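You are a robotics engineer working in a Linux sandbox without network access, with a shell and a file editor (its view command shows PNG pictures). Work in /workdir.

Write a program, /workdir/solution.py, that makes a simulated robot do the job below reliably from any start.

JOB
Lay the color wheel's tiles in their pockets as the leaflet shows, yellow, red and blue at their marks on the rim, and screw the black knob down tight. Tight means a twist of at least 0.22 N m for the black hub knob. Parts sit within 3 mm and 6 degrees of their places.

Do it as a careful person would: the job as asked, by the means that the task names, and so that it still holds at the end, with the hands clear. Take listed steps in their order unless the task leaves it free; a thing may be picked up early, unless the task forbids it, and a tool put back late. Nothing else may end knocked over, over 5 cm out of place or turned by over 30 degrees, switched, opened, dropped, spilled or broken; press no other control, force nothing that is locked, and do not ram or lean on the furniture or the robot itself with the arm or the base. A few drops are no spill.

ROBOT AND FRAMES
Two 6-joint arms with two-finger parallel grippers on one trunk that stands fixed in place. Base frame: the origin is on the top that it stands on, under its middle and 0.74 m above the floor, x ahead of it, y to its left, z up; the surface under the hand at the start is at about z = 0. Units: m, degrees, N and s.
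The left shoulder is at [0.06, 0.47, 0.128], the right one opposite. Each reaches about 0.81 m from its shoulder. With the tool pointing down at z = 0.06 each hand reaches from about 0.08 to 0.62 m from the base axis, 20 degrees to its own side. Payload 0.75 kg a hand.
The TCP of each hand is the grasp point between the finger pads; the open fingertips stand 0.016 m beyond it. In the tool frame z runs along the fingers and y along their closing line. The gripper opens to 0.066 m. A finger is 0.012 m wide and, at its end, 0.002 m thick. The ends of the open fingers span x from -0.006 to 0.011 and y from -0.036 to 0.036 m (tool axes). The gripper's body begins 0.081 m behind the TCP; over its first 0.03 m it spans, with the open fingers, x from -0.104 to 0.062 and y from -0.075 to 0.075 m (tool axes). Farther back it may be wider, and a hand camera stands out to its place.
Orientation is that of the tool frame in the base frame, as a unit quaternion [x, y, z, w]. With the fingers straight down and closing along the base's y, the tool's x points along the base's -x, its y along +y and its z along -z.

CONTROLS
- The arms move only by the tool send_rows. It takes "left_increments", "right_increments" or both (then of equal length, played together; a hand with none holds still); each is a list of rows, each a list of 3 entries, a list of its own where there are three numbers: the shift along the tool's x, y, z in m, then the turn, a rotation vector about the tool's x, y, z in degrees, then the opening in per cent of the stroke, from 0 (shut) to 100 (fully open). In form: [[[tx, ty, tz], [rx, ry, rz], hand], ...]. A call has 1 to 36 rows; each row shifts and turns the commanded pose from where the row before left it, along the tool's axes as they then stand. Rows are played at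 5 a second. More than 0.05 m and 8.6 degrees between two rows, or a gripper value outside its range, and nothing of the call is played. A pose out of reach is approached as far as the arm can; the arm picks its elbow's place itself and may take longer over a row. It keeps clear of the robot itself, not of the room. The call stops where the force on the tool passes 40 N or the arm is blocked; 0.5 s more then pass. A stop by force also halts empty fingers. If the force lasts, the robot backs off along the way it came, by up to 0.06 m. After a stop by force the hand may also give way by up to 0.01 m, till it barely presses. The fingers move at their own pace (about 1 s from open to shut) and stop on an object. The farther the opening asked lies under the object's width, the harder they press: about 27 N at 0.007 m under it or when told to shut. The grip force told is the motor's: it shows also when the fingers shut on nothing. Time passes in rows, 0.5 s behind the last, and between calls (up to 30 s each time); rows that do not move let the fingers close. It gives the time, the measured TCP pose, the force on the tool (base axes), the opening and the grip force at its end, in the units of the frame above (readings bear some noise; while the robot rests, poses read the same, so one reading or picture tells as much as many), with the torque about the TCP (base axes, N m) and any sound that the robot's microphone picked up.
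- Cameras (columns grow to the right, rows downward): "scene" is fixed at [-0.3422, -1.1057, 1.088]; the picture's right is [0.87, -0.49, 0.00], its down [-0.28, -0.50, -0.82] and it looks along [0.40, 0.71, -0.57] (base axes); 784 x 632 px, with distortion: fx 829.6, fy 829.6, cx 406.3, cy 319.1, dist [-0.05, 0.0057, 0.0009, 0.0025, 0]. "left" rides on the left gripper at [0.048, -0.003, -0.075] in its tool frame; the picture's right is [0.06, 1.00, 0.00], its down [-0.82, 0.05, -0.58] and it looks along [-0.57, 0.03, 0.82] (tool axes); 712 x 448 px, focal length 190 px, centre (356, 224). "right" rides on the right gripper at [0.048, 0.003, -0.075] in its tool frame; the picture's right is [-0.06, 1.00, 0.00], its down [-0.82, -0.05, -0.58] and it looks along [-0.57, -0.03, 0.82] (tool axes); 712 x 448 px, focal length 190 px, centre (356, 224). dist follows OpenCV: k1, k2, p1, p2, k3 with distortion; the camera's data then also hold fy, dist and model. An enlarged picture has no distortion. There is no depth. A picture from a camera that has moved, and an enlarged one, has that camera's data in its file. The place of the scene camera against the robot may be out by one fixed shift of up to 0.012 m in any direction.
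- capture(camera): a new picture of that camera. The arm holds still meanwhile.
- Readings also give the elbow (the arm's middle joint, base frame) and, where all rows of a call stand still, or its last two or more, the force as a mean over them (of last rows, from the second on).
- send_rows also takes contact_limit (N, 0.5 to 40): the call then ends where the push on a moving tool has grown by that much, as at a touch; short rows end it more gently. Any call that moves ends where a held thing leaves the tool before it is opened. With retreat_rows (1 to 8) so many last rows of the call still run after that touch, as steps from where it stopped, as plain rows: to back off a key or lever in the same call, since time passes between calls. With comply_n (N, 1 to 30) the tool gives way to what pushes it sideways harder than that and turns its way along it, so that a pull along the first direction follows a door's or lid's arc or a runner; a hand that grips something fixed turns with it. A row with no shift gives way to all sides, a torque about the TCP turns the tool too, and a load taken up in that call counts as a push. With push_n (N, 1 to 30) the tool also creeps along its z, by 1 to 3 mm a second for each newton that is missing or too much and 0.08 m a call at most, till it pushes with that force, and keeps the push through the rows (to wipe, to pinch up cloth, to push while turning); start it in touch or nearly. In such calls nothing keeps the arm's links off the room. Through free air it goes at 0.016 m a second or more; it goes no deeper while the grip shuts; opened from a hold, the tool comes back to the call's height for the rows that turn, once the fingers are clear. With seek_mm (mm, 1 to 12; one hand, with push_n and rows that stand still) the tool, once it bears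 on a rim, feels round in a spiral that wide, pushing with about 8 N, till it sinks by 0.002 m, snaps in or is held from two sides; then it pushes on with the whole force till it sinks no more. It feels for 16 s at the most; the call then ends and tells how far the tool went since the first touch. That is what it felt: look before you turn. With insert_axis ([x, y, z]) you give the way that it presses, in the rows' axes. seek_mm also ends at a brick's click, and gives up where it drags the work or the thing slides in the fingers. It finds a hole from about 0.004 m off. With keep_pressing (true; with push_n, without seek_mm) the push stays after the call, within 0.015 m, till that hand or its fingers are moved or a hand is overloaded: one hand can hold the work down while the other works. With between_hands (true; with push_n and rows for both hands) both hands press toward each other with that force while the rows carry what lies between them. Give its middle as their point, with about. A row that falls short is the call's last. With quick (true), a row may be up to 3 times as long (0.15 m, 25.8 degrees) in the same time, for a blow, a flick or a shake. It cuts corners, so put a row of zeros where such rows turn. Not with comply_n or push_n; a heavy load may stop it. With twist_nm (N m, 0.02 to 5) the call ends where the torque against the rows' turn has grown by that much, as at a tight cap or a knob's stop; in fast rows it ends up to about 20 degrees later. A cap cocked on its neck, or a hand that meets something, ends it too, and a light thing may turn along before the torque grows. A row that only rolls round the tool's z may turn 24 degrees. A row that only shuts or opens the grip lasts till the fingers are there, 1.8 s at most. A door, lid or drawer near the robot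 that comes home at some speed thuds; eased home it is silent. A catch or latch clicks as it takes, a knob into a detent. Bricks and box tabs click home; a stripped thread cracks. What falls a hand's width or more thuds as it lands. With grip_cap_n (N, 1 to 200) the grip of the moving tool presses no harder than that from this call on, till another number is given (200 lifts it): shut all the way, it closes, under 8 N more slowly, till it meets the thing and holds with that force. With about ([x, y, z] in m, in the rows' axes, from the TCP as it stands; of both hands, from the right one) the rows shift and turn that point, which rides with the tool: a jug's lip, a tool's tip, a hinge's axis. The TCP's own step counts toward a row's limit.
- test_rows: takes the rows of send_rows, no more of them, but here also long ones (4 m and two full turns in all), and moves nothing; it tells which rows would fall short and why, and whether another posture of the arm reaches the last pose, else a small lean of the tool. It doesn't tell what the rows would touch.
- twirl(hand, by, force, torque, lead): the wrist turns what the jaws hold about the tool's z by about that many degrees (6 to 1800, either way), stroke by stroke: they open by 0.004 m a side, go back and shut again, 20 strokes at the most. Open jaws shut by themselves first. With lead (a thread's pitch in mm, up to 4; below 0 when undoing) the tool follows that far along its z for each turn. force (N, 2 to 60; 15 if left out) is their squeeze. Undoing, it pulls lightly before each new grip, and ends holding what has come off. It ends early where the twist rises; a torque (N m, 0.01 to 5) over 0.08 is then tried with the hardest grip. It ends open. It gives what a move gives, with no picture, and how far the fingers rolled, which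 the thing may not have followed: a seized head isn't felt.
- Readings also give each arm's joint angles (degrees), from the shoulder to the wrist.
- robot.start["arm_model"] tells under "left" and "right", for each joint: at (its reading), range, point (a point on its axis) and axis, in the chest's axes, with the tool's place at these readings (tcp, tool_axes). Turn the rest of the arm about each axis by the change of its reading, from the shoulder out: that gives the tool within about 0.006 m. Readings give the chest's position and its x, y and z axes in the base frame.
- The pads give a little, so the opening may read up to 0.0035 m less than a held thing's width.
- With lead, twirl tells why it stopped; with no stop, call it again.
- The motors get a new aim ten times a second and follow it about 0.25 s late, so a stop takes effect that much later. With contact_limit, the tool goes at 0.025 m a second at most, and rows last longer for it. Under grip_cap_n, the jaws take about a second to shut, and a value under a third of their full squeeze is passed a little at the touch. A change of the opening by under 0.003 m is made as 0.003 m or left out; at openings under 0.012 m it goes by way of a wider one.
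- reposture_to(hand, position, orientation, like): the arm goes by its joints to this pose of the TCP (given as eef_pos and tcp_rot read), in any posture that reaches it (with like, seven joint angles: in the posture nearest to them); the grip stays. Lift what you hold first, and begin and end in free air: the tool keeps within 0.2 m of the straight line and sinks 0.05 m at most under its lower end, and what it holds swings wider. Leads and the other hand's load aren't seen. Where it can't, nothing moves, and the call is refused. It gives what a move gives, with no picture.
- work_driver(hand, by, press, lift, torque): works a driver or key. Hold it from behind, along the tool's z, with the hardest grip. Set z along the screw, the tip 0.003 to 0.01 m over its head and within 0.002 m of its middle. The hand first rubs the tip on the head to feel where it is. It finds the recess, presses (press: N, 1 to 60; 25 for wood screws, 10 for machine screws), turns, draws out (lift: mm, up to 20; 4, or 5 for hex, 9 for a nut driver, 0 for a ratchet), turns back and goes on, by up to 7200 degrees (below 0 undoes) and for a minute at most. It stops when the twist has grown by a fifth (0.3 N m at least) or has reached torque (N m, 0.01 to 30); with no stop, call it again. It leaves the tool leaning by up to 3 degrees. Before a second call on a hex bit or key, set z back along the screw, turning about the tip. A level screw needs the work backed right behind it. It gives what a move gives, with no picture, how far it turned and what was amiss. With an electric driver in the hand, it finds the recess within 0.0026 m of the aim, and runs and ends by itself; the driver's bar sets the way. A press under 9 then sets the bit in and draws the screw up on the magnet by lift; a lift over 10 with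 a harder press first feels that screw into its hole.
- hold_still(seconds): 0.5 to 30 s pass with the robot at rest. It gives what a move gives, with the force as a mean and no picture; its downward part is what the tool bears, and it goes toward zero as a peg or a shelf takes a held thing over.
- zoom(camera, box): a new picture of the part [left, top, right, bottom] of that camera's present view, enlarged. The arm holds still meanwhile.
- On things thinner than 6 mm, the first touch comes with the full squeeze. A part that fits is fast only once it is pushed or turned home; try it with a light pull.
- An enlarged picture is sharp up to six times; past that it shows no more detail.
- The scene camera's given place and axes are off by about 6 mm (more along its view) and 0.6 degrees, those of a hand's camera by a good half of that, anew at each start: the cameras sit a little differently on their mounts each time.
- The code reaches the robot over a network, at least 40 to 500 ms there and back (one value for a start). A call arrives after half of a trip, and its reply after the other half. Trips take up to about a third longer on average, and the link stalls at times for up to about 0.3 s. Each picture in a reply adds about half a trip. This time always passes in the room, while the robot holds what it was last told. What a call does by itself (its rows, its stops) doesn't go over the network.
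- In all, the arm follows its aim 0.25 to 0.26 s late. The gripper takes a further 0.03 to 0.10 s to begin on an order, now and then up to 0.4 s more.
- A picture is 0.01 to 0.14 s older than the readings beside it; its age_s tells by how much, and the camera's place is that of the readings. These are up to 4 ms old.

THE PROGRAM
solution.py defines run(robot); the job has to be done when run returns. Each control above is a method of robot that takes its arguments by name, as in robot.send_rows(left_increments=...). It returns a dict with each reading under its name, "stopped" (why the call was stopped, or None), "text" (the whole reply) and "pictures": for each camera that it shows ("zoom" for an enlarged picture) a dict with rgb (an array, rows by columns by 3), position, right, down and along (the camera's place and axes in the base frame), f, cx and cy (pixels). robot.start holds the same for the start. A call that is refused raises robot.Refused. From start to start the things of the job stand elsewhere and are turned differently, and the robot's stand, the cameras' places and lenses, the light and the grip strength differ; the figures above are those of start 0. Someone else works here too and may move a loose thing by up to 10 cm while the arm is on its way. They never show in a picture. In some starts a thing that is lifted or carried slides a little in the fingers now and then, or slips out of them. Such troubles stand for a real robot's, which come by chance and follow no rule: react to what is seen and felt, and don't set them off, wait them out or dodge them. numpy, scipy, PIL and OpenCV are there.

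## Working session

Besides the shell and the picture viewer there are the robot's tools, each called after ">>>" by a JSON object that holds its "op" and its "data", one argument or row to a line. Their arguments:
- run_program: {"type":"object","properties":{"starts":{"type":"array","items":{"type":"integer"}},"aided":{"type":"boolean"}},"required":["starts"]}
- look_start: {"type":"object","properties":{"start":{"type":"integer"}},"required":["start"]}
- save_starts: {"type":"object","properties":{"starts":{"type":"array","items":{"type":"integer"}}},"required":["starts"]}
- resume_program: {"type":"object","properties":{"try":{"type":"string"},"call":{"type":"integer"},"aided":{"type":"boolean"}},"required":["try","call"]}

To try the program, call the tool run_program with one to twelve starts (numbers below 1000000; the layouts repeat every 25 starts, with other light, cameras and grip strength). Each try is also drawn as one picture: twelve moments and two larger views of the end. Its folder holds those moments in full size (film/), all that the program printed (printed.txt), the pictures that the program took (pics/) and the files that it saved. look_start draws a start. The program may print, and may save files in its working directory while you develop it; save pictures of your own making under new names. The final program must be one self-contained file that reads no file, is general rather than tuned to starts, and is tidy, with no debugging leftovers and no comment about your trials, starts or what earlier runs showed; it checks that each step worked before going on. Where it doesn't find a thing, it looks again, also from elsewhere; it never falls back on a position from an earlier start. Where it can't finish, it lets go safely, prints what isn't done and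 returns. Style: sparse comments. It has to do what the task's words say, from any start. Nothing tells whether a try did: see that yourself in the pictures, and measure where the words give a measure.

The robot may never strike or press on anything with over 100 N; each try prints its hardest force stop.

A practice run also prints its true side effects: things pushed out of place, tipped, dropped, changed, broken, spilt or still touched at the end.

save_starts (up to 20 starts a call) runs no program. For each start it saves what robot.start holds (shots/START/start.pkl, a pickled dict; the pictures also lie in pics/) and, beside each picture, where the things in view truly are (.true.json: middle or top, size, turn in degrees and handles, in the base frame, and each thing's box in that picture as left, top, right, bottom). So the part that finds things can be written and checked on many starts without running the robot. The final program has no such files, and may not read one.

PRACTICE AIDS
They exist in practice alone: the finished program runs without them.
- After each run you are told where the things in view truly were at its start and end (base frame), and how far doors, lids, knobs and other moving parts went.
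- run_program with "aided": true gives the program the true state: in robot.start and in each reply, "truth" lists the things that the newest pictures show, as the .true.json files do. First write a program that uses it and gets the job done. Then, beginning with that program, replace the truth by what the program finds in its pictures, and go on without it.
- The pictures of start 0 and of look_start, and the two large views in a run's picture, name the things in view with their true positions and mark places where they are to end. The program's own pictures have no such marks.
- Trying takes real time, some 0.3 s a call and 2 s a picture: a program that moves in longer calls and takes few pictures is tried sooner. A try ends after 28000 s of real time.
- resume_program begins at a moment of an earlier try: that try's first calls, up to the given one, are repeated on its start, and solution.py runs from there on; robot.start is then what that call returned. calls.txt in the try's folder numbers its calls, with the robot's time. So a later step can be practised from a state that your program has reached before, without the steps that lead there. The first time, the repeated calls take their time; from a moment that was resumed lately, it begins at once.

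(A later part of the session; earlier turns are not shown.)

```bash
cd /workdir; cat src/p2.py
```

```text
class Arm:
    """One arm: its kinematics, its calibration, its moves and its camera."""

    PLAY = DEG * np.array([0.25, 0.0, 0.45, 0.22, 0.18, 0.28])
    DEADBAND = DEG * np.array([0.04, 0.05, 0.05, 0.15, 0.12, 0.15])

    def __init__(self, robot, side):
        self.robot, self.side, self.reply = robot, side, robot.start
        model = robot.start["arm_model"][side]
        chest = np.array(robot.start["chest position"])
        used = [0, 1, 3, 4, 5, 6]
        points, axes = np.array(model["point"])[used] + chest, np.array(model["axis"])[used]
        tool = frame(np.array(model["tool_axes"]).T, np.array(model["tcp"]) + chest)
        self.shoulder = points[1]
        joints = [points[1], points[2], points[4], tool[:3, 3]]
        self.links = np.linalg.norm(np.diff(joints, axis=0), axis=1)
        self.q = self.inverse(tool)
        across = rot_z(self.q[0])[:, 1]
        own_axes = [UP, across, across, points[4] - points[2], across, tool[:3, 2]]
        signs = np.sign((axes * own_axes).sum(1))
        room = DEG * (np.array(model["range"])[used] - np.array(model["at"])[used, None])
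        self.limits = np.sort(self.q[:, None] + signs[:, None] * room, axis=1)
        self.nominal_mount = invert(self.read_pose()) @ camera_frame(robot.start["pictures"][side])
        self.mount = self.nominal_mount
        self.errors = np.zeros(15)  # joint offsets, shift of the base, offset of the tool
        self.balance = np.ones(3)
        self.opening = 100.0
        self.command = self.q.copy()
        self.heading = np.zeros(6)
        self.bias, self.fresh = np.zeros(6), np.zeros(6, bool)

    def forward(self, q):
        upper = rot_z(q[0]) @ rot_y(q[1])
        fore = upper @ rot_y(q[2])
        tool = fore @ rot_z(q[3]) @ rot_y(q[4]) @ rot_z(q[5])
        return frame(tool, self.shoulder + self.links @ [upper[:, 2], fore[:, 2], tool[:, 2]])

    def inverse(self, pose):
        upper, fore, hand = self.links
        x, y, z = pose[:3, 3] - hand * pose[:3, 2] - self.shoulder
        cosine = (x * x + y * y + z * z - upper ** 2 - fore ** 2) / (2 * upper * fore)
        bend = np.arccos(np.clip(cosine, -1, 1))
        lift = (np.arctan2(np.hypot(x, y), z)
                - np.arctan2(fore * np.sin(bend), upper + fore * np.cos(bend)))
        waist = np.arctan2(y, x)
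        m = (rot_z(waist) @ rot_y(lift + bend)).T @ pose[:3, :3]
        return np.array([waist, lift, bend, np.arctan2(m[1, 2], m[0, 2]),
                         np.arccos(np.clip(m[2, 2], -1, 1)), np.arctan2(m[2, 1], -m[2, 0])])

    def pose(self, q=None, errors=None):
        """Where the tool truly is at these joint readings."""
        q = self.q if q is None else q
        errors = self.errors if errors is None else errors
        return frame(None, errors[6:9]) @ self.forward(q + errors[:6]) @ nudge(errors[9:])

    def joints(self, pose):
        """The joint readings at which the tool is truly at this pose."""
        errors = self.errors
        return self.inverse(frame(None, -errors[6:9]) @ pose @ nudge(-errors[9:])) - errors[:6]

    def slack(self, q):
        """The angle left to the nearest limit of a joint or of the reach."""
        stretch = min(q[2], q[2] + self.errors[2]) - 12 * DEG
        return min((q - self.limits[:, 0]).min(), (self.limits[:, 1] - q).min(), stretch / 2,
                   q[4] - 12 * DEG, 80 * DEG - abs(q[3]), 125 * DEG - abs(q[0]))

    @property
    def width(self):
        return self.reply[self.side + "_width"]

    @property
    def twist(self):
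        """The torque against a clockwise turn of the tool, the wrist's friction included."""
        return -self.read_pose()[:3, 2] @ self.reply[self.side + "_ft_torque"]

    def read_pose(self):
        return frame(Rotation.from_quat(self.reply[self.side + "_tcp_rot"]).as_matrix(),
                     self.reply[self.side + "_eef_pos"])

    def note(self, reply):
        self.reply = reply
        self.q = self.inverse(self.read_pose())

    def lag(self, q, heading):
        """How far the soft joints rest from their command after moving this way."""
        reach = self.links[0] * np.sin(q[1]) + self.links[1] * np.sin(q[1] + q[2])
        sag, play = np.zeros(6), self.PLAY.copy()
        sag[1] = DEG * np.interp(reach, [0.1, 0.22, 0.46, 0.56], [0.0, 0.4, 1.12, 1.27])
        play[1] = DEG * np.interp(reach, [0.22, 0.46, 0.56], [0.4, 0.72, 0.85])
        sag[2] = 0.45 * DEG
        return sag + self.bias - play * heading

    def anchor(self):
        """Makes the commanded pose known by naming it outright."""
        self.heading = np.zeros(6)
        self.command = self.q - self.lag(self.q, self.heading)
        aim = self.forward(self.command)
        self.note(self.robot.reposture_to(
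            hand=self.side, position=aim[:3, 3].tolist(),
            orientation=Rotation.from_matrix(aim[:3, :3]).as_quat().tolist(),
            like=list(self.reply[self.side + "_joint angles"])))

    def follow(self, path, width=None, rest=1, touching=False, **options):
        """Goes through these joint readings, one a row. Tells whether it ran to the end."""
        if width is not None:
            self.opening = float(np.clip(100 * width / 0.066, 0, 100))
        rows, last = [], self.q
        for q in path:
            moving = np.abs(q - last) > self.DEADBAND
            self.heading = np.where(moving, np.sign(q - last), self.heading)
            aim = np.where(moving, q - self.lag(q, self.heading), self.command)
            last = np.where(moving, q, last)
            rows += self.rows_to(aim)
        self.fresh = (np.abs(last - self.q) > 0.5 * DEG) & (not touching)
        return self.play(rows + [[[0, 0, 0], [0, 0, 0], self.opening]] * rest, **options)

    def rows_to(self, aim):
        aim = np.clip(aim, self.limits[:, 0] + DEG, self.limits[:, 1] - DEG)
        step = difference(self.forward(self.command), self.forward(aim))
        count = 1 + int(max(np.linalg.norm(step[:3]) / 0.048, np.linalg.norm(step[3:]) / (8.4 * DEG)))
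        turn = step[3:] / count
        self.command = aim
        return [[(rot(-i * turn) @ step[:3] / count).tolist(), (turn / DEG).tolist(), self.opening]
                for i in range(count)]

    def play(self, rows, **options):
        for i in range(0, len(rows), 36):
            self.note(self.robot.send_rows(**{self.side + "_increments": rows[i:i + 36]}, **options))
            if 'out of reach' in self.reply['text'] or self.reply['stopped']: print('!!', self.reply['stopped'], self.reply['time_s'], self.reply[self.side + '_force'], self.width)  #D
            for key in self.reply:  #D
                if key not in self.robot.start and 'mean force' not in key: print('##', self.reply['time_s'], key, self.reply[key])  #D
            if self.reply["stopped"]:
                self.command, self.heading = self.q.copy(), np.zeros(6)
                self.fresh[:] = False
                return False
        return True

    def blend(self, first, last, share, position):
        """Joint readings with the tool at position and the wrist this share of the way round."""
        wrist = first + share * (last - first)
        return np.r_[self.joints(frame(self.pose(wrist)[:3, :3], position))[:5], wrist[5]]

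    def line(self, first, last, step=0.03):
        """Joint readings along a straight way of the tool, with the wrist turning evenly."""
        a, b = self.pose(first)[:3, 3], self.pose(last)[:3, 3]
        turn = np.abs(last - first)
        count = 1 + int(max(np.linalg.norm(b - a) / step,
                            (abs(last[0] - first[0] - last[5] + first[5]) + turn[3:5].max() / 2) / (8 * DEG)))
        return [self.blend(first, last, s, a + s * (b - a)) for s in np.arange(1, count) / count] + [last]

    def go(self, goal, width=None, step=0.03, **options):
        return self.follow(self.line(self.q, self.joints(goal), step), width, **options)

    def grip(self, width):
        self.follow([], width, rest=2)

    def relax(self, goal):
        """Commands the goal with no allowance for friction, so that the joints do not creep off it."""
        self.heading = np.zeros(6)
        q = np.r_[self.joints(goal)[:5], self.q[5]]
        self.play(self.rows_to(q - self.lag(q, self.heading)))

    def roll(self, angle, step, **options):
        """Turns the wrist alone, by at most step a row."""
        count = 1 + int(abs(angle) / step)
        self.command = self.command + [0, 0, 0, 0, 0, angle]
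        rows = [[[0, 0, 0], [0, 0, angle / count / DEG], self.opening]] * count
        return self.play(rows + [[[0, 0, 0], [0, 0, 0], self.opening]], **options)

    def look(self):
        view = View(self, self.robot.capture(camera=self.side)["pictures"][self.side])
        self.q = view.q
        surprise = self.q - self.command - self.lag(self.q, self.heading)
        self.bias += 0.25 * self.fresh * np.clip(surprise, -0.6 * DEG, 0.6 * DEG)
        self.fresh[:] = False
        dev_view(view)  #D
        return view


def camera_frame(picture):
    axes = np.array([picture["right"], picture["down"], picture["along"]]).T
    return frame(Rotation.from_matrix(axes).as_matrix(), picture["position"])
```

```bash
cd /workdir; cat src/p3.py
```

```text
class View:
    """A hand camera's picture and the arm's posture when it was taken."""

    def __init__(self, arm, picture):
        self.arm, self.width, self.masks = arm, arm.width, {}
        self.rgb = picture["rgb"].astype(np.float32)
        self.f, self.centre = picture["f"], np.array([picture["cx"], picture["cy"]]) - 0.5
        self.q = arm.inverse(camera_frame(picture) @ invert(arm.nominal_mount))

    @property
    def tool(self):
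        return self.arm.pose(self.q)

    @property
    def camera(self):
        return self.tool @ self.arm.mount

    def pixels(self, points):
        """Pixels of points given in the camera's frame."""
        uv = self.centre + self.f * points[..., :2] / np.maximum(points[..., 2:], 1e-4)
        return np.clip(uv, -9000, 9000)

    def project(self, points, pose=np.eye(4)):
        return self.pixels(transform(invert(self.camera) @ pose, points))

    def ground(self, pixel, z):
        """The point at height z that a pixel shows, if it is seen steeply enough."""
        camera = self.camera
        ray = camera[:3, :3] @ np.r_[(pixel - self.centre) / self.f, 1]
        if -ray[2] < 0.4 * np.linalg.norm(ray):
            return None
        return camera[:3, 3] + ray * (z - camera[2, 3]) / ray[2]

    def fingers(self, points, side):
        return (points + [0, self.width / 2, 0]) * [1, side, 1]

    @cached_property
    def free(self):
        """1 where the hand does not cover the picture."""
        covered = np.zeros(self.rgb.shape[:2], np.uint8)
        covered[340:] = 1
        to_camera = invert(self.arm.mount)
        for side in (-1, 1):
            for part in (FINGER_EDGES.reshape(-1, 3), KNUCKLE):
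                uv = self.pixels(transform(to_camera, self.fingers(part, side)))
                uv = np.vstack([uv, [uv[-1, 0], 500], [uv[0, 0], 500]])
                cv2.fillPoly(covered, [np.int32(np.round(uv))], 1)
        return 1 - cv2.dilate(covered, np.ones((7, 7), np.uint8))

    def clear_of(self, parts, pegs_only=False):
        """1 where neither the hand nor any of these (part, pose) pairs covers the picture."""
        covered, to_camera = np.zeros_like(self.free), invert(self.camera)
        for part, pose in parts:
            seen = to_camera @ pose
            handle = np.int32(np.round(self.pixels(transform(seen, part.handle))))
            cv2.fillConvexPoly(covered, cv2.convexHull(handle), 1)
            for z in () if pegs_only else part.layers:
                uv = self.pixels(transform(seen, part.outline + z * UP))
                cv2.fillPoly(covered, [np.int32(np.round(uv))], 1)
        return self.free & (1 - cv2.dilate(covered, np.ones((5, 5), np.uint8)))

    @cached_property
    def light(self):
        grey = self.rgb.mean(2)
        return grey / np.median(grey[:150])

    @cached_property
    def chroma(self):
        """Hue and colourfulness of each pixel, as a vector."""
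        rgb = cv2.GaussianBlur(self.rgb, (0, 0), 0.7) * self.arm.balance.astype(np.float32)
        r, g, b = np.moveaxis(3 * rgb / (rgb.sum(2, keepdims=True) + 20), 2, 0)
        return np.dstack([r - (g + b) / 2, 0.866 * (g - b)])

    @cached_property
    def wood(self):
        return np.clip(likeness(self.chroma, WOOD_HUE), -0.05, 0.25) / 0.25

    def shows(self, colour):
        """1 where the picture has this colour."""
        if colour not in self.masks:
            low, high, least = HUES[colour]
            a, b = np.moveaxis(self.chroma, 2, 0)
            hue = np.arctan2(b, a) / DEG
            self.masks[colour] = np.uint8((hue > low) & (hue < high) & (np.hypot(a, b) > least))
        return self.masks[colour]


def likeness(chroma, hue):
    c, s = np.float32(np.cos(hue * DEG)), np.float32(np.sin(hue * DEG))
    return chroma[..., 0] * c + chroma[..., 1] * s - np.abs(chroma[..., 1] * c - chroma[..., 0] * s)


def sample(image, uv, smooth=True):
    maps = np.float32(uv).reshape(len(uv), -1, 2)
    values = cv2.remap(image, maps, None, cv2.INTER_LINEAR if smooth else cv2.INTER_NEAREST)
    return values.reshape(uv.shape[:-1] + image.shape[2:])


def grid(centre, half, cell, z):
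    steps = np.arange(-round(half / cell), round(half / cell) + 1) * cell
    x, y = np.meshgrid(centre[0] + steps, centre[1] + steps)
    return np.dstack([x, y, np.full_like(x, z)])


class Edges:
    """Points on a thing's edges, followed across the edge in a picture."""

    def __init__(self, view, seen, points, outward, free, span, along=None):
        along = np.cross(UP, outward) if along is None else along
        local = transform(seen, points)
        uv = view.pixels(local)
        height, width = view.rgb.shape[:2]
        keep = (uv > 4).all(1) & (uv < [width - 5, height - 5]).all(1) & (local[:, 2] > 0.01)
        keep[keep] = free[np.int32(uv[keep, 1] + 0.5), np.int32(uv[keep, 0] + 0.5)] > 0
        self.uv, local = uv[keep], local[keep]
        slope = seen[:2, :3] - (local[:, :2] / local[:, 2:])[:, :, None] * seen[2, :3]
        slope *= view.f / local[:, 2:, None]
        tangent = np.einsum("nij,nj->ni", slope, along[keep])
        normal = tangent[:, ::-1] * [-1, 1] / (np.linalg.norm(tangent, axis=1)[:, None] + 1e-9)
        gain = np.einsum("ni,nij->nj", normal, slope)
        sign = np.sign((gain * outward[keep]).sum(1))[:, None]
        self.normal, self.gain = normal * sign, gain * sign
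        self.jacobian = np.hstack([self.gain, np.cross(points[keep], self.gain)])
        self.steps = search_steps(span)

    def profile(self, image, shift=0.0):
        offsets = self.steps + np.reshape(shift, (-1, 1))
        return sample(image, self.uv[:, None] + offsets[..., None] * self.normal[:, None])

    def fall(self, image, shift=0.0):
        return sum(weight * (self.profile(image, shift - reach) - self.profile(image, shift + reach))
                   for reach, weight in ((0.5, 0.5), (1.0, 0.25)))

    def falling(self, image, least=0.04):
        return [(self.jacobian, self.fall(image) / least, 1.0)] if len(self.uv) else []


def search_steps(span):
    return np.arange(-span - 1, span + 1.01, 0.5)


def peaks(contrast, weight, span):
    """In pixels, where each row's likeliest peak of contrast lies; nan where it is under 1."""
    steps = search_steps(span)
    a, b, c = contrast[:, :-2], contrast[:, 1:-1], contrast[:, 2:]
    score = (contrast * weight)[:, 1:-1] * (b >= a) * (b >= c)
    at = np.arange(len(score)), np.argmax(score * np.exp(-0.5 * (steps[1:-1] / span) ** 2), 1)
    fine = 0.25 * (a[at] - c[at]) / np.minimum(a[at] - 2 * b[at] + c[at], -1e-6)
    return np.where(score[at] > 1, steps[at[1] + 1] + fine, np.nan)


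@dataclass
class Fit:
    pose: np.ndarray
    tried: int = 0  # edge points in view
    agreed: int = 0  # those that the picture bears out
    information: np.ndarray = None

    @property
    def share(self):
        return self.agreed / max(self.tried, 1)


def likeliest(measure, prior, sigma, span):
    """Of many poses scattered about the prior, the one whose edges lie on most contrast."""
    found = measure(prior, span)
    if not found:
        return prior
    jacobian = np.vstack([part[0] for part in found]) * sigma
    score = np.vstack([np.clip(contrast * weight, 0, 5) for _, contrast, weight in found])
    score = np.pad(cv2.GaussianBlur(score, (0, 0), 1.0, sigmaY=0.01), ((0, 0), (1, 1)))
    random, best = np.random.default_rng(0), np.zeros((1, 6))
    for scatter, keep in ((1.3, 60), (0.5, 30), (0.2, 1)):
        trials = np.vstack([best, np.resize(best, (2400, 6)) + scatter * random.normal(size=(2400, 6))])
        at = np.clip(np.int32(2 * (trials @ jacobian.T + span) + 3.5), 0, score.shape[1] - 1)
        total = score[np.arange(len(score)), at].sum(1) - 2 * (trials ** 2).sum(1)
        best = trials[np.argsort(-total)[:keep]]
    return prior @ nudge(best[0] * sigma)


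def fit_edges(measure, prior, sigma, spans, start=None):
    """Moves a pose till the edges that measure(pose, span) looks for match the picture."""
    fit = Fit(prior if start is None else start)
    for span in spans:
        found = measure(fit.pose, span)
        if not found:
            return Fit(fit.pose)
        jacobian = np.vstack([part[0] for part in found])
        offsets = np.concatenate([peaks(*part[1:], span) for part in found])
        valid = ~np.isnan(offsets)
        jacobian, offsets = jacobian[valid], offsets[valid]
        drift, step = difference(prior, fit.pose), np.zeros(6)
        for scale in np.maximum(0.45, span * np.array([0.6, 0.35, 0.2, 0.2])):
            weights = 1 / (1 + ((offsets - jacobian @ step) / scale) ** 2) / max(0.6, scale) ** 2
            information = (jacobian.T * weights) @ jacobian
            step = np.linalg.solve(information + np.diag(sigma ** -2.0),
                                   jacobian.T @ (weights * offsets) - drift / sigma ** 2)
        agreed = int((np.abs(offsets - jacobian @ step) < 1).sum())
        fit = Fit(fit.pose @ nudge(step), len(valid), agreed, information)
    return fit


def fit_mount(views):
    """Finds where the camera sits on the hand from the outline of the fingers."""
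    nominal = views[0].arm.nominal_mount
    to_camera = invert(nominal)
    shares = [np.linspace(0.2, 0.95, 14), np.linspace(0.2, 0.8, 5), np.linspace(0.03, 0.8, 16)]
    line = np.vstack([a + s[:, None] * (b - a) for (a, b), s in zip(FINGER_EDGES, shares)])
    along = np.repeat(np.diff(FINGER_EDGES, axis=1)[:, 0], [len(s) for s in shares], 0)
    outward = np.repeat([[1, 0, 0.3], [0, -1, 0], [0, -1, 0]], [len(s) for s in shares], 0)
    darks = [-np.log(view.rgb.max(2) + 40) for view in views]

    def measure(pose, span):
        found = []
        for view, dark in zip(views, darks):
            for side in (-1, 1):
                out, on = ((v * [1, side, 1]) @ nominal[:3, :3] for v in (outward, along))
                points = transform(to_camera, view.fingers(line, side))
                found += Edges(view, pose, points, out, np.ones_like(dark), span, on).falling(dark, 0.06)
        return found

    sigma = np.r_[[4 * MM] * 3, [0.35 * DEG] * 3]
    starts = [nudge(6 * MM * np.r_[axis, 0, 0, 0]) for axis in (np.zeros(3), *np.eye(3), *-np.eye(3))]
    fits = [fit_edges(measure, np.eye(4), sigma, (14, 10, 7, 4, 3, 2, 2), start) for start in starts]
    best = max(fits, key=lambda fit: fit.agreed)
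    return Fit(nominal @ invert(best.pose), best.tried, best.agreed)


@lru_cache(None)
def tile_corners(ring):
    inner, outer, peg = RINGS[ring]
    arcs = []
    for radius, way in ((outer, 1), (inner, -1)):
        half = 30 * DEG - np.arcsin(TILE_GAP / radius)
        arcs.append(radius * directions(way * np.linspace(-half, half, 2 + int(half * radius / 0.002))))
    sides = [np.linspace(a[-1], b[0], 20)[1:-1] for a, b in (arcs, arcs[::-1])]
    return np.vstack([arcs[0], sides[0], arcs[1], sides[1]]) - [peg, 0, 0]


@lru_cache(None)
def tile_edge(ring):
    corners = tile_corners(ring)
    along = np.roll(corners, -1, 0) - corners
    outward = np.cross(along, UP) / np.linalg.norm(along, axis=1)[:, None]
    return corners + along / 2 + TILE_TOP * UP, outward


def measure_tile(view, seen, tile, free, span, sunk, place=np.eye(4)):
    """Looks for a tile's outline: that of its top and side, or of the top alone if it is sunk."""
    points, outward = tile_edge(tile.ring)
    edges = Edges(view, seen, transform(place, points), outward @ place[:3, :3].T, free, span)
    if not len(edges.uv):
        return []
    inward = view.pixels(transform(seen @ place, 0.6 * points + 0.4 * TILE_TOP * UP))
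    inward = inward[(sample(free, inward, False) > 0) & (sample(view.shows(tile.colour), inward, False) > 0)]
    if len(inward) < 4:
        return [(edges.jacobian, 0 * edges.fall(view.light), 0.0)]
    face, tint = (np.median(sample(image, inward), axis=0) for image in (view.rgb, view.chroma))
    level = np.linalg.norm(face) + 20

    def tinted(shift):
        chroma = edges.profile(view.chroma, shift)
        along, across = chroma @ tint / (tint @ tint), chroma @ [tint[1], -tint[0]] / (tint @ tint)
        return np.clip(1.4 * np.minimum(along, 2.2 - along) - 1.3 * np.abs(across), 0, 1)

    def contrast(shift):
        return np.sqrt(np.linalg.norm(edges.fall(view.rgb, shift), axis=2) / level) / 0.1

    if sunk:
        unlike = np.linalg.norm(edges.profile(view.rgb, -2.0) - face, axis=2) / level
        return [(edges.jacobian, contrast(0.0), tinted(-2.5) / (1 + (unlike / 0.25) ** 2))]
    side = np.maximum(0, -TILE_TOP * edges.gain @ place[:3, 2])
    lit = np.clip(2 * np.linalg.norm(edges.profile(view.rgb, side - 1.8), axis=2) / level - 0.5, 0, 1)
    weight = tinted(-2.0) * (0.15 + 0.45 * lit + 0.4 * tinted(side - 1.8)) * (1 - 0.5 * tinted(side + 2))
    return [(edges.jacobian, 0.4 * contrast(0.0) + 0.6 * contrast(side), weight)]


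def fit_tile(views, tile, prior, sigma, span=8, sunk=False):
    def measure(pose, span):
        return [part for view, camera in zip(views, cameras) for part in measure_tile(
            view, camera @ pose, tile, view.clear_of([(tile, pose)], pegs_only=True), span, sunk)]

    cameras = [invert(view.camera) for view in views]
    return fit_edges(measure, prior, sigma, (3, 2, 2), likeliest(measure, prior, sigma, span))


@lru_cache(None)
def tile_stencils(ring):
    """A tile at each 10 degrees in 2 mm cells: positive inside, negative in a band around."""
    stencils = []
    for angle in np.arange(36) * 10 * DEG:
        inside = np.zeros((67, 67), np.uint8)
        corners = (tile_corners(ring) @ rot_z(angle).T)[:, :2] / 0.002 + 33
        cv2.fillPoly(inside, [np.int32(np.round(corners * 16))], 1, shift=4)
        band = cv2.dilate(inside, cv2.getStructuringElement(cv2.MORPH_ELLIPSE, (9, 9))) - inside
        stencils.append(np.float32(inside / inside.sum() - band / band.sum()) / 2)
    return stencils


def tile_guesses(view, colour, rings, z, free, near=None):
    """For each patch of this colour, the likeliest (score, ring, pose) of a tile lying at z."""
    shown = view.shows(colour) & free
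    signed = np.float32((2.0 * shown - 1) * free)
    _, _, stats, middles = cv2.connectedComponentsWithStats(np.uint8(shown))
    for area, middle in zip(stats[1:, 4], middles[1:]):
        spot = view.ground(middle, z + 0.006) if area > 40 else None
        if spot is None or (near is not None and np.linalg.norm((spot - near)[:2]) > 0.07):
            continue
        if area * (transform(invert(view.camera), spot)[2] / view.f) ** 2 < 2e-4:
            continue
        cells = grid(spot, 0.096, 0.002, z + 0.006)
        patch, guesses = sample(signed, view.project(cells)), []
        for ring in rings:
            peaks = [cv2.minMaxLoc(cv2.matchTemplate(patch, stencil, cv2.TM_CCORR))[1::2]
                     for stencil in tile_stencils(ring)]
            for k, (score, (i, j)) in enumerate(peaks):
                if score >= max(peaks[k - 1][0], peaks[(k + 1) % 36][0], 0.35):
                    guesses.append((score, ring, flat(*cells[j + 33, i + 33, :2], z, k * 10 * DEG)))
        guesses.sort(key=lambda guess: -guess[0])
        yield [guess for guess in guesses[:4] if guess[0] > guesses[0][0] - 0.15]


def silhouette(points, outward, section, eye):
    """Moves each point to that corner of the (outward, z) section which the eye sees outermost."""
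    section = np.array(section)
    ahead = ((eye - points) * outward).sum(1)
    corner = section[np.argmax((section[:, 0] - ahead[:, None]) / (eye[2] - section[:, 1]), 1)]
    return points + outward * corner[:, :1] + UP * corner[:, 1:]


@lru_cache(None)
def rib_lines():
    points, outward = [], []
    for sector in np.arange(6) * 60 * DEG:
        spoke, across = directions(sector + DEG * np.array([30, 120]))
        radii = np.r_[np.linspace(23, 43, 4), np.linspace(59, 78, 4), np.linspace(94, 112, 4)] * MM
        for side in (-1, 1):
            points.append(radii[:, None] * spoke)
            outward.append(np.tile(side * across, (len(radii), 1)))
            for radius, half in zip(RIB_RADII, (20, 24)):
                rays = directions(sector + np.linspace(-half, half, 8) * DEG)
                points.append(radius * rays)
                outward.append(side * rays)
    return np.vstack(points), np.vstack(outward)


def fit_board(view, prior, sigma, spans, laid=(), others=()):
    """Fits the ribs, the rim and the tiles laid; others are (part, pose) pairs in the way."""
    ribs, rib_sides = rib_lines()
    rays = directions(np.arange(180) * 2 * DEG)
    camera, dark = invert(view.camera), -view.light

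    def measure(pose, span):
        seen = camera @ pose
        eye = invert(seen)[:3, 3]
        lying = [(tile, pose @ tile.seat) for tile in laid]
        free = view.clear_of(lying + list(others))
        rib = silhouette(ribs, rib_sides, [(0.0015, FLOOR), (0.0015, 0.0228), (0.0003, RIB_TOP)], eye)
        hub = silhouette(HUB_RADIUS * rays[::10], rays[::10],
                         [(0, FLOOR), (0, 0.0235), (-0.002, 0.0262)], eye)
        wall = silhouette(BOARD_RADIUS * rays, rays, [(0, 0), (0, RIM_TOP)], eye)
        rim = np.vstack([BOARD_RADIUS * rays, RIM_RADIUS * rays]) + RIM_TOP * UP
        found = []
        for points, outward, image in ((np.vstack([rib, hub]), np.vstack([rib_sides, rays[::10]]), dark),
                                       (wall, rays, view.wood / 4),
                                       (rim, np.vstack([rays, -rays]), view.light)):
            found += Edges(view, seen, points, outward, free, span).falling(image)
        if len(laid) > 6:
            free = view.clear_of(lying, pegs_only=True) & view.clear_of(others)
            for tile in laid:
                found += measure_tile(view, seen, tile, free, span, True, tile.seat)
        return found

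    return fit_edges(measure, prior, sigma, spans)


def mark_scores(view, pose, yaws):
    """How well the rim's three marks show for each further turn of the board."""
    total = 0
    for colour in MARKS:
        angles = yaws[:, None] + (SECTORS[colour] + np.linspace(-5, 5, 5)) * DEG
        points = np.stack([r * directions(angles) for r in (0.125, 0.130, 0.135)], 1) + RIM_TOP * UP
        shown = np.float32(view.shows(colour) * view.free)
        total = total + sample(shown, view.project(points, pose)).mean((1, 2))
    return total


def find_board(view, rough=False, laid=(), others=()):
    """Searches the whole picture for the board; rough allows for a camera some degrees askew."""
    cells = grid((0.35, 0.15), 0.44, 0.004, RIM_TOP)
    radius = np.linalg.norm(grid((0, 0), 0.168, 0.004, 0), axis=2)
    rim, around = np.float32(np.abs(radius - 0.129) < 0.008), np.float32(np.abs(radius - 0.156) < 0.012)
    free, pivot, guesses = np.float32(view.free), frame(None, view.tool[:3, 3]), []
    for lean in [(x, y, 0) for x in (-4, 0, 4) for y in (-4, 0, 4)] if rough else [(0, 0, 0)]:
        askew = pivot @ frame(rot(DEG * np.array(lean))) @ invert(pivot)
        uv = view.project(cells, askew)
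        wood, valid = sample(view.wood * free, uv), sample(free, uv)
        inner, outer = (cv2.filter2D(wood, -1, ring, borderType=0)
                        / (cv2.filter2D(valid, -1, ring, borderType=0) + 0.2 * ring.sum())
                        for ring in (rim, around))
        _, score, _, (i, j) = cv2.minMaxLoc(inner - outer)
        guesses.append((score, askew @ flat(*cells[j, i, :2])))
    best = None
    for _, pose in sorted(guesses, key=lambda guess: -guess[0])[:4]:
        yaws = np.arange(180) * 2 * DEG
        pose = pose @ flat(0, 0, 0, yaws[np.argmax(mark_scores(view, pose, yaws))])
        sigma = spread(20, 10, 5, 10) if rough else spread(20, 1.5, 0.3, 10)
        fit = fit_board(view, pose, sigma, (12, 8, 6, 4, 3, 2, 2), laid, others)
        marks = mark_scores(view, fit.pose, np.arange(6) * 60 * DEG)
        if fit.share > 0.55 and fit.agreed > 100 and marks[0] >= max(0.5, marks.max()):
            best = fit if best is None or fit.agreed > best.agreed else best
    return best


@dataclass
class Leaflet:
    """The standing leaflet: the middle of its foot, x pointing behind it."""
    pose: np.ndarray
    half: float
    lean: float = 20 * DEG

    def distance(self, points):
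        x, y, z = transform(invert(self.pose), points).T
        gaps = np.array([z * np.sin(self.lean) - x * np.cos(self.lean), x - LEAFLET_DEPTH,
                         np.abs(y) - self.half, z - LEAFLET_HEIGHT])
        return np.linalg.norm(np.maximum(gaps, 0), axis=0) + np.minimum(gaps.max(0), 0)


def find_leaflet(view, board):
    """Finds the white sheet's foot behind the board, and then its two sides."""
    white, free = np.log(view.rgb.min(2) + 20), np.float32(view.free)

    def contrast(pose, points, inward):
        total = 0
        for reach in (0.003, 0.005):
            a, b = (view.project(points + side * reach * np.array(inward), pose) for side in (1, -1))
            step = np.clip(sample(white, a) - sample(white, b), -0.25, 0.25)
            total = total + (step * sample(free, a) * sample(free, b)).mean(-1)
        return total / 2

    x, y = np.meshgrid(np.arange(0.13, 0.32, 0.002), np.linspace(-0.16, 0.16, 40), indexing="ij")
    frames = [flat(*board[:2, 3], 0, yaw * DEG) for yaw in range(-15, 16)]
    scores = np.array([contrast(pose, np.dstack([x, y, 0 * x]), (1, 0, 0)) for pose in frames])
    if scores.max() < 0.1:
        return None
    i, j = np.unravel_index(scores.argmax(), scores.shape)
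    foot = frames[i] @ flat(x[j, 0], 0)
    y, up = np.meshgrid(np.arange(0.1, 0.36, 0.002), np.linspace(0.005, 0.13, 25), indexing="ij")
    leans = np.arange(12, 38) * DEG
    scores = np.array([[contrast(foot, np.dstack([up * np.sin(lean), side * y, up * np.cos(lean)]),
                                 (0, -side, 0)) for side in (1, -1)] for lean in leans])
    k = scores.max(2).sum(1).argmax()
    left, right = np.where(scores[k].max(1) > 0.08, y[scores[k].argmax(1), 0], 0.28)
    lean = leans[k] - 2 * DEG if scores[k].max(1).min() > 0.08 else Leaflet.lean
    print('leaflet', foot[:2, 3] / MM, '%.1f' % (yaw_of(foot) / DEG), '%.3f %.3f %.0f' % (left, right, lean / DEG), scores[k].max(1) * 100)  #D
    return Leaflet(foot @ flat(0, (left - right) / 2), (left + right) / 2, lean)


def fit_knob(views, prior, sigma, span):
    """Fits the dark outline of the knob's flange and head."""
    rays = directions(np.arange(48) * 7.5 * DEG)
    bodies = ((FLANGE_RADIUS, 0, FLANGE_TOP), (HEAD_RADIUS, HEAD_BOTTOM, KNOB_TOP - 0.001),
              (0.009, FLANGE_TOP, HEAD_BOTTOM))

    def measure(pose, span):
        found = []
        for view in views:
            seen = invert(view.camera) @ pose
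            eye = invert(seen)[:3, 3]
            for body in bodies[:2]:
                radius, low, high = body
                points = silhouette(radius * rays, rays, [(0, low), (0, high)], eye)
                alone = np.ones(len(rays), bool)
                for other, *heights in set(bodies) - {body}:
                    for z in np.linspace(*heights, 4):
                        crossing = points + (eye - points) * ((z - points[:, 2:]) / (eye[2] - points[:, 2:]))
                        alone &= np.hypot(crossing[:, 0], crossing[:, 1]) > other + 0.001
                edges = Edges(view, seen, points[alone], rays[alone], view.free, span)
                found += edges.falling(-np.log(view.rgb.max(2) + 40), 0.06)
        return found

    return fit_edges(measure, prior, sigma, (3, 2, 2), likeliest(measure, prior, sigma, span))


def knob_guesses(view, z, free):
    """Poses of a knob standing at z under each dark patch of about its size."""
    grey = cv2.GaussianBlur(view.rgb.max(2), (0, 0), 1)
    size = 2 * int(0.035 * view.f / (view.camera[2, 3] - z)) + 1
    around = cv2.morphologyEx(grey, cv2.MORPH_CLOSE, np.ones((2 * size + 1,) * 2, np.uint8))
    dark = np.uint8((grey < 0.6 * around) & (np.linalg.norm(view.chroma, axis=2) < 0.3)) & free
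    dark = cv2.morphologyEx(dark, cv2.MORPH_OPEN, np.ones((5, 5), np.uint8))
    _, _, stats, middles = cv2.connectedComponentsWithStats(dark)
    for area, middle in zip(stats[1:, 4], middles[1:]):
        spot = view.ground(middle, z + 0.014)
        if spot is not None and 6e-4 < area * (transform(invert(view.camera), spot)[2] / view.f) ** 2 < 4e-3:
            yield flat(spot[0], spot[1], z)


def calibrate(arm, sightings, board=None):
    """Fits the arm's errors, and the board's pose unless given, to (view, seen, information)."""
    sigma = np.r_[[3 * DEG] * 6, 20 * MM, 20 * MM, 4 * MM, [0.7 * MM] * 3, [0.3 * DEG] * 3]
    noise = np.diag(spread(0.3, 0.5, 0.06, 0.06) ** 2)
    roots = [np.linalg.cholesky(np.linalg.inv(4 * np.linalg.inv(information) + noise)).T
             for _, _, information in sightings]

    def misses(x):
        pose = flat(x[15], x[16], 0, x[17]) if board is None else board
        return [difference(arm.pose(view.q, x[:15]) @ arm.mount @ seen, pose)
                for view, seen, _ in sightings]

    def residuals(x):
        return np.concatenate([x[:15] / sigma] + [root @ miss for root, miss in zip(roots, misses(x))])

    first = sightings[0][0].camera @ sightings[0][1]
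    start = np.r_[arm.errors, first[:2, 3], yaw_of(first)][:18 if board is None else 15]
    x = least_squares(residuals, start, loss="soft_l1", f_scale=2, x_scale=0.01).x
    arm.errors = x[:15]
    worst = [np.linalg.norm(root @ miss) for root, miss in zip(roots, misses(x))]
    return (flat(x[15], x[16], 0, x[17]) if board is None else board), np.array(worst)
```

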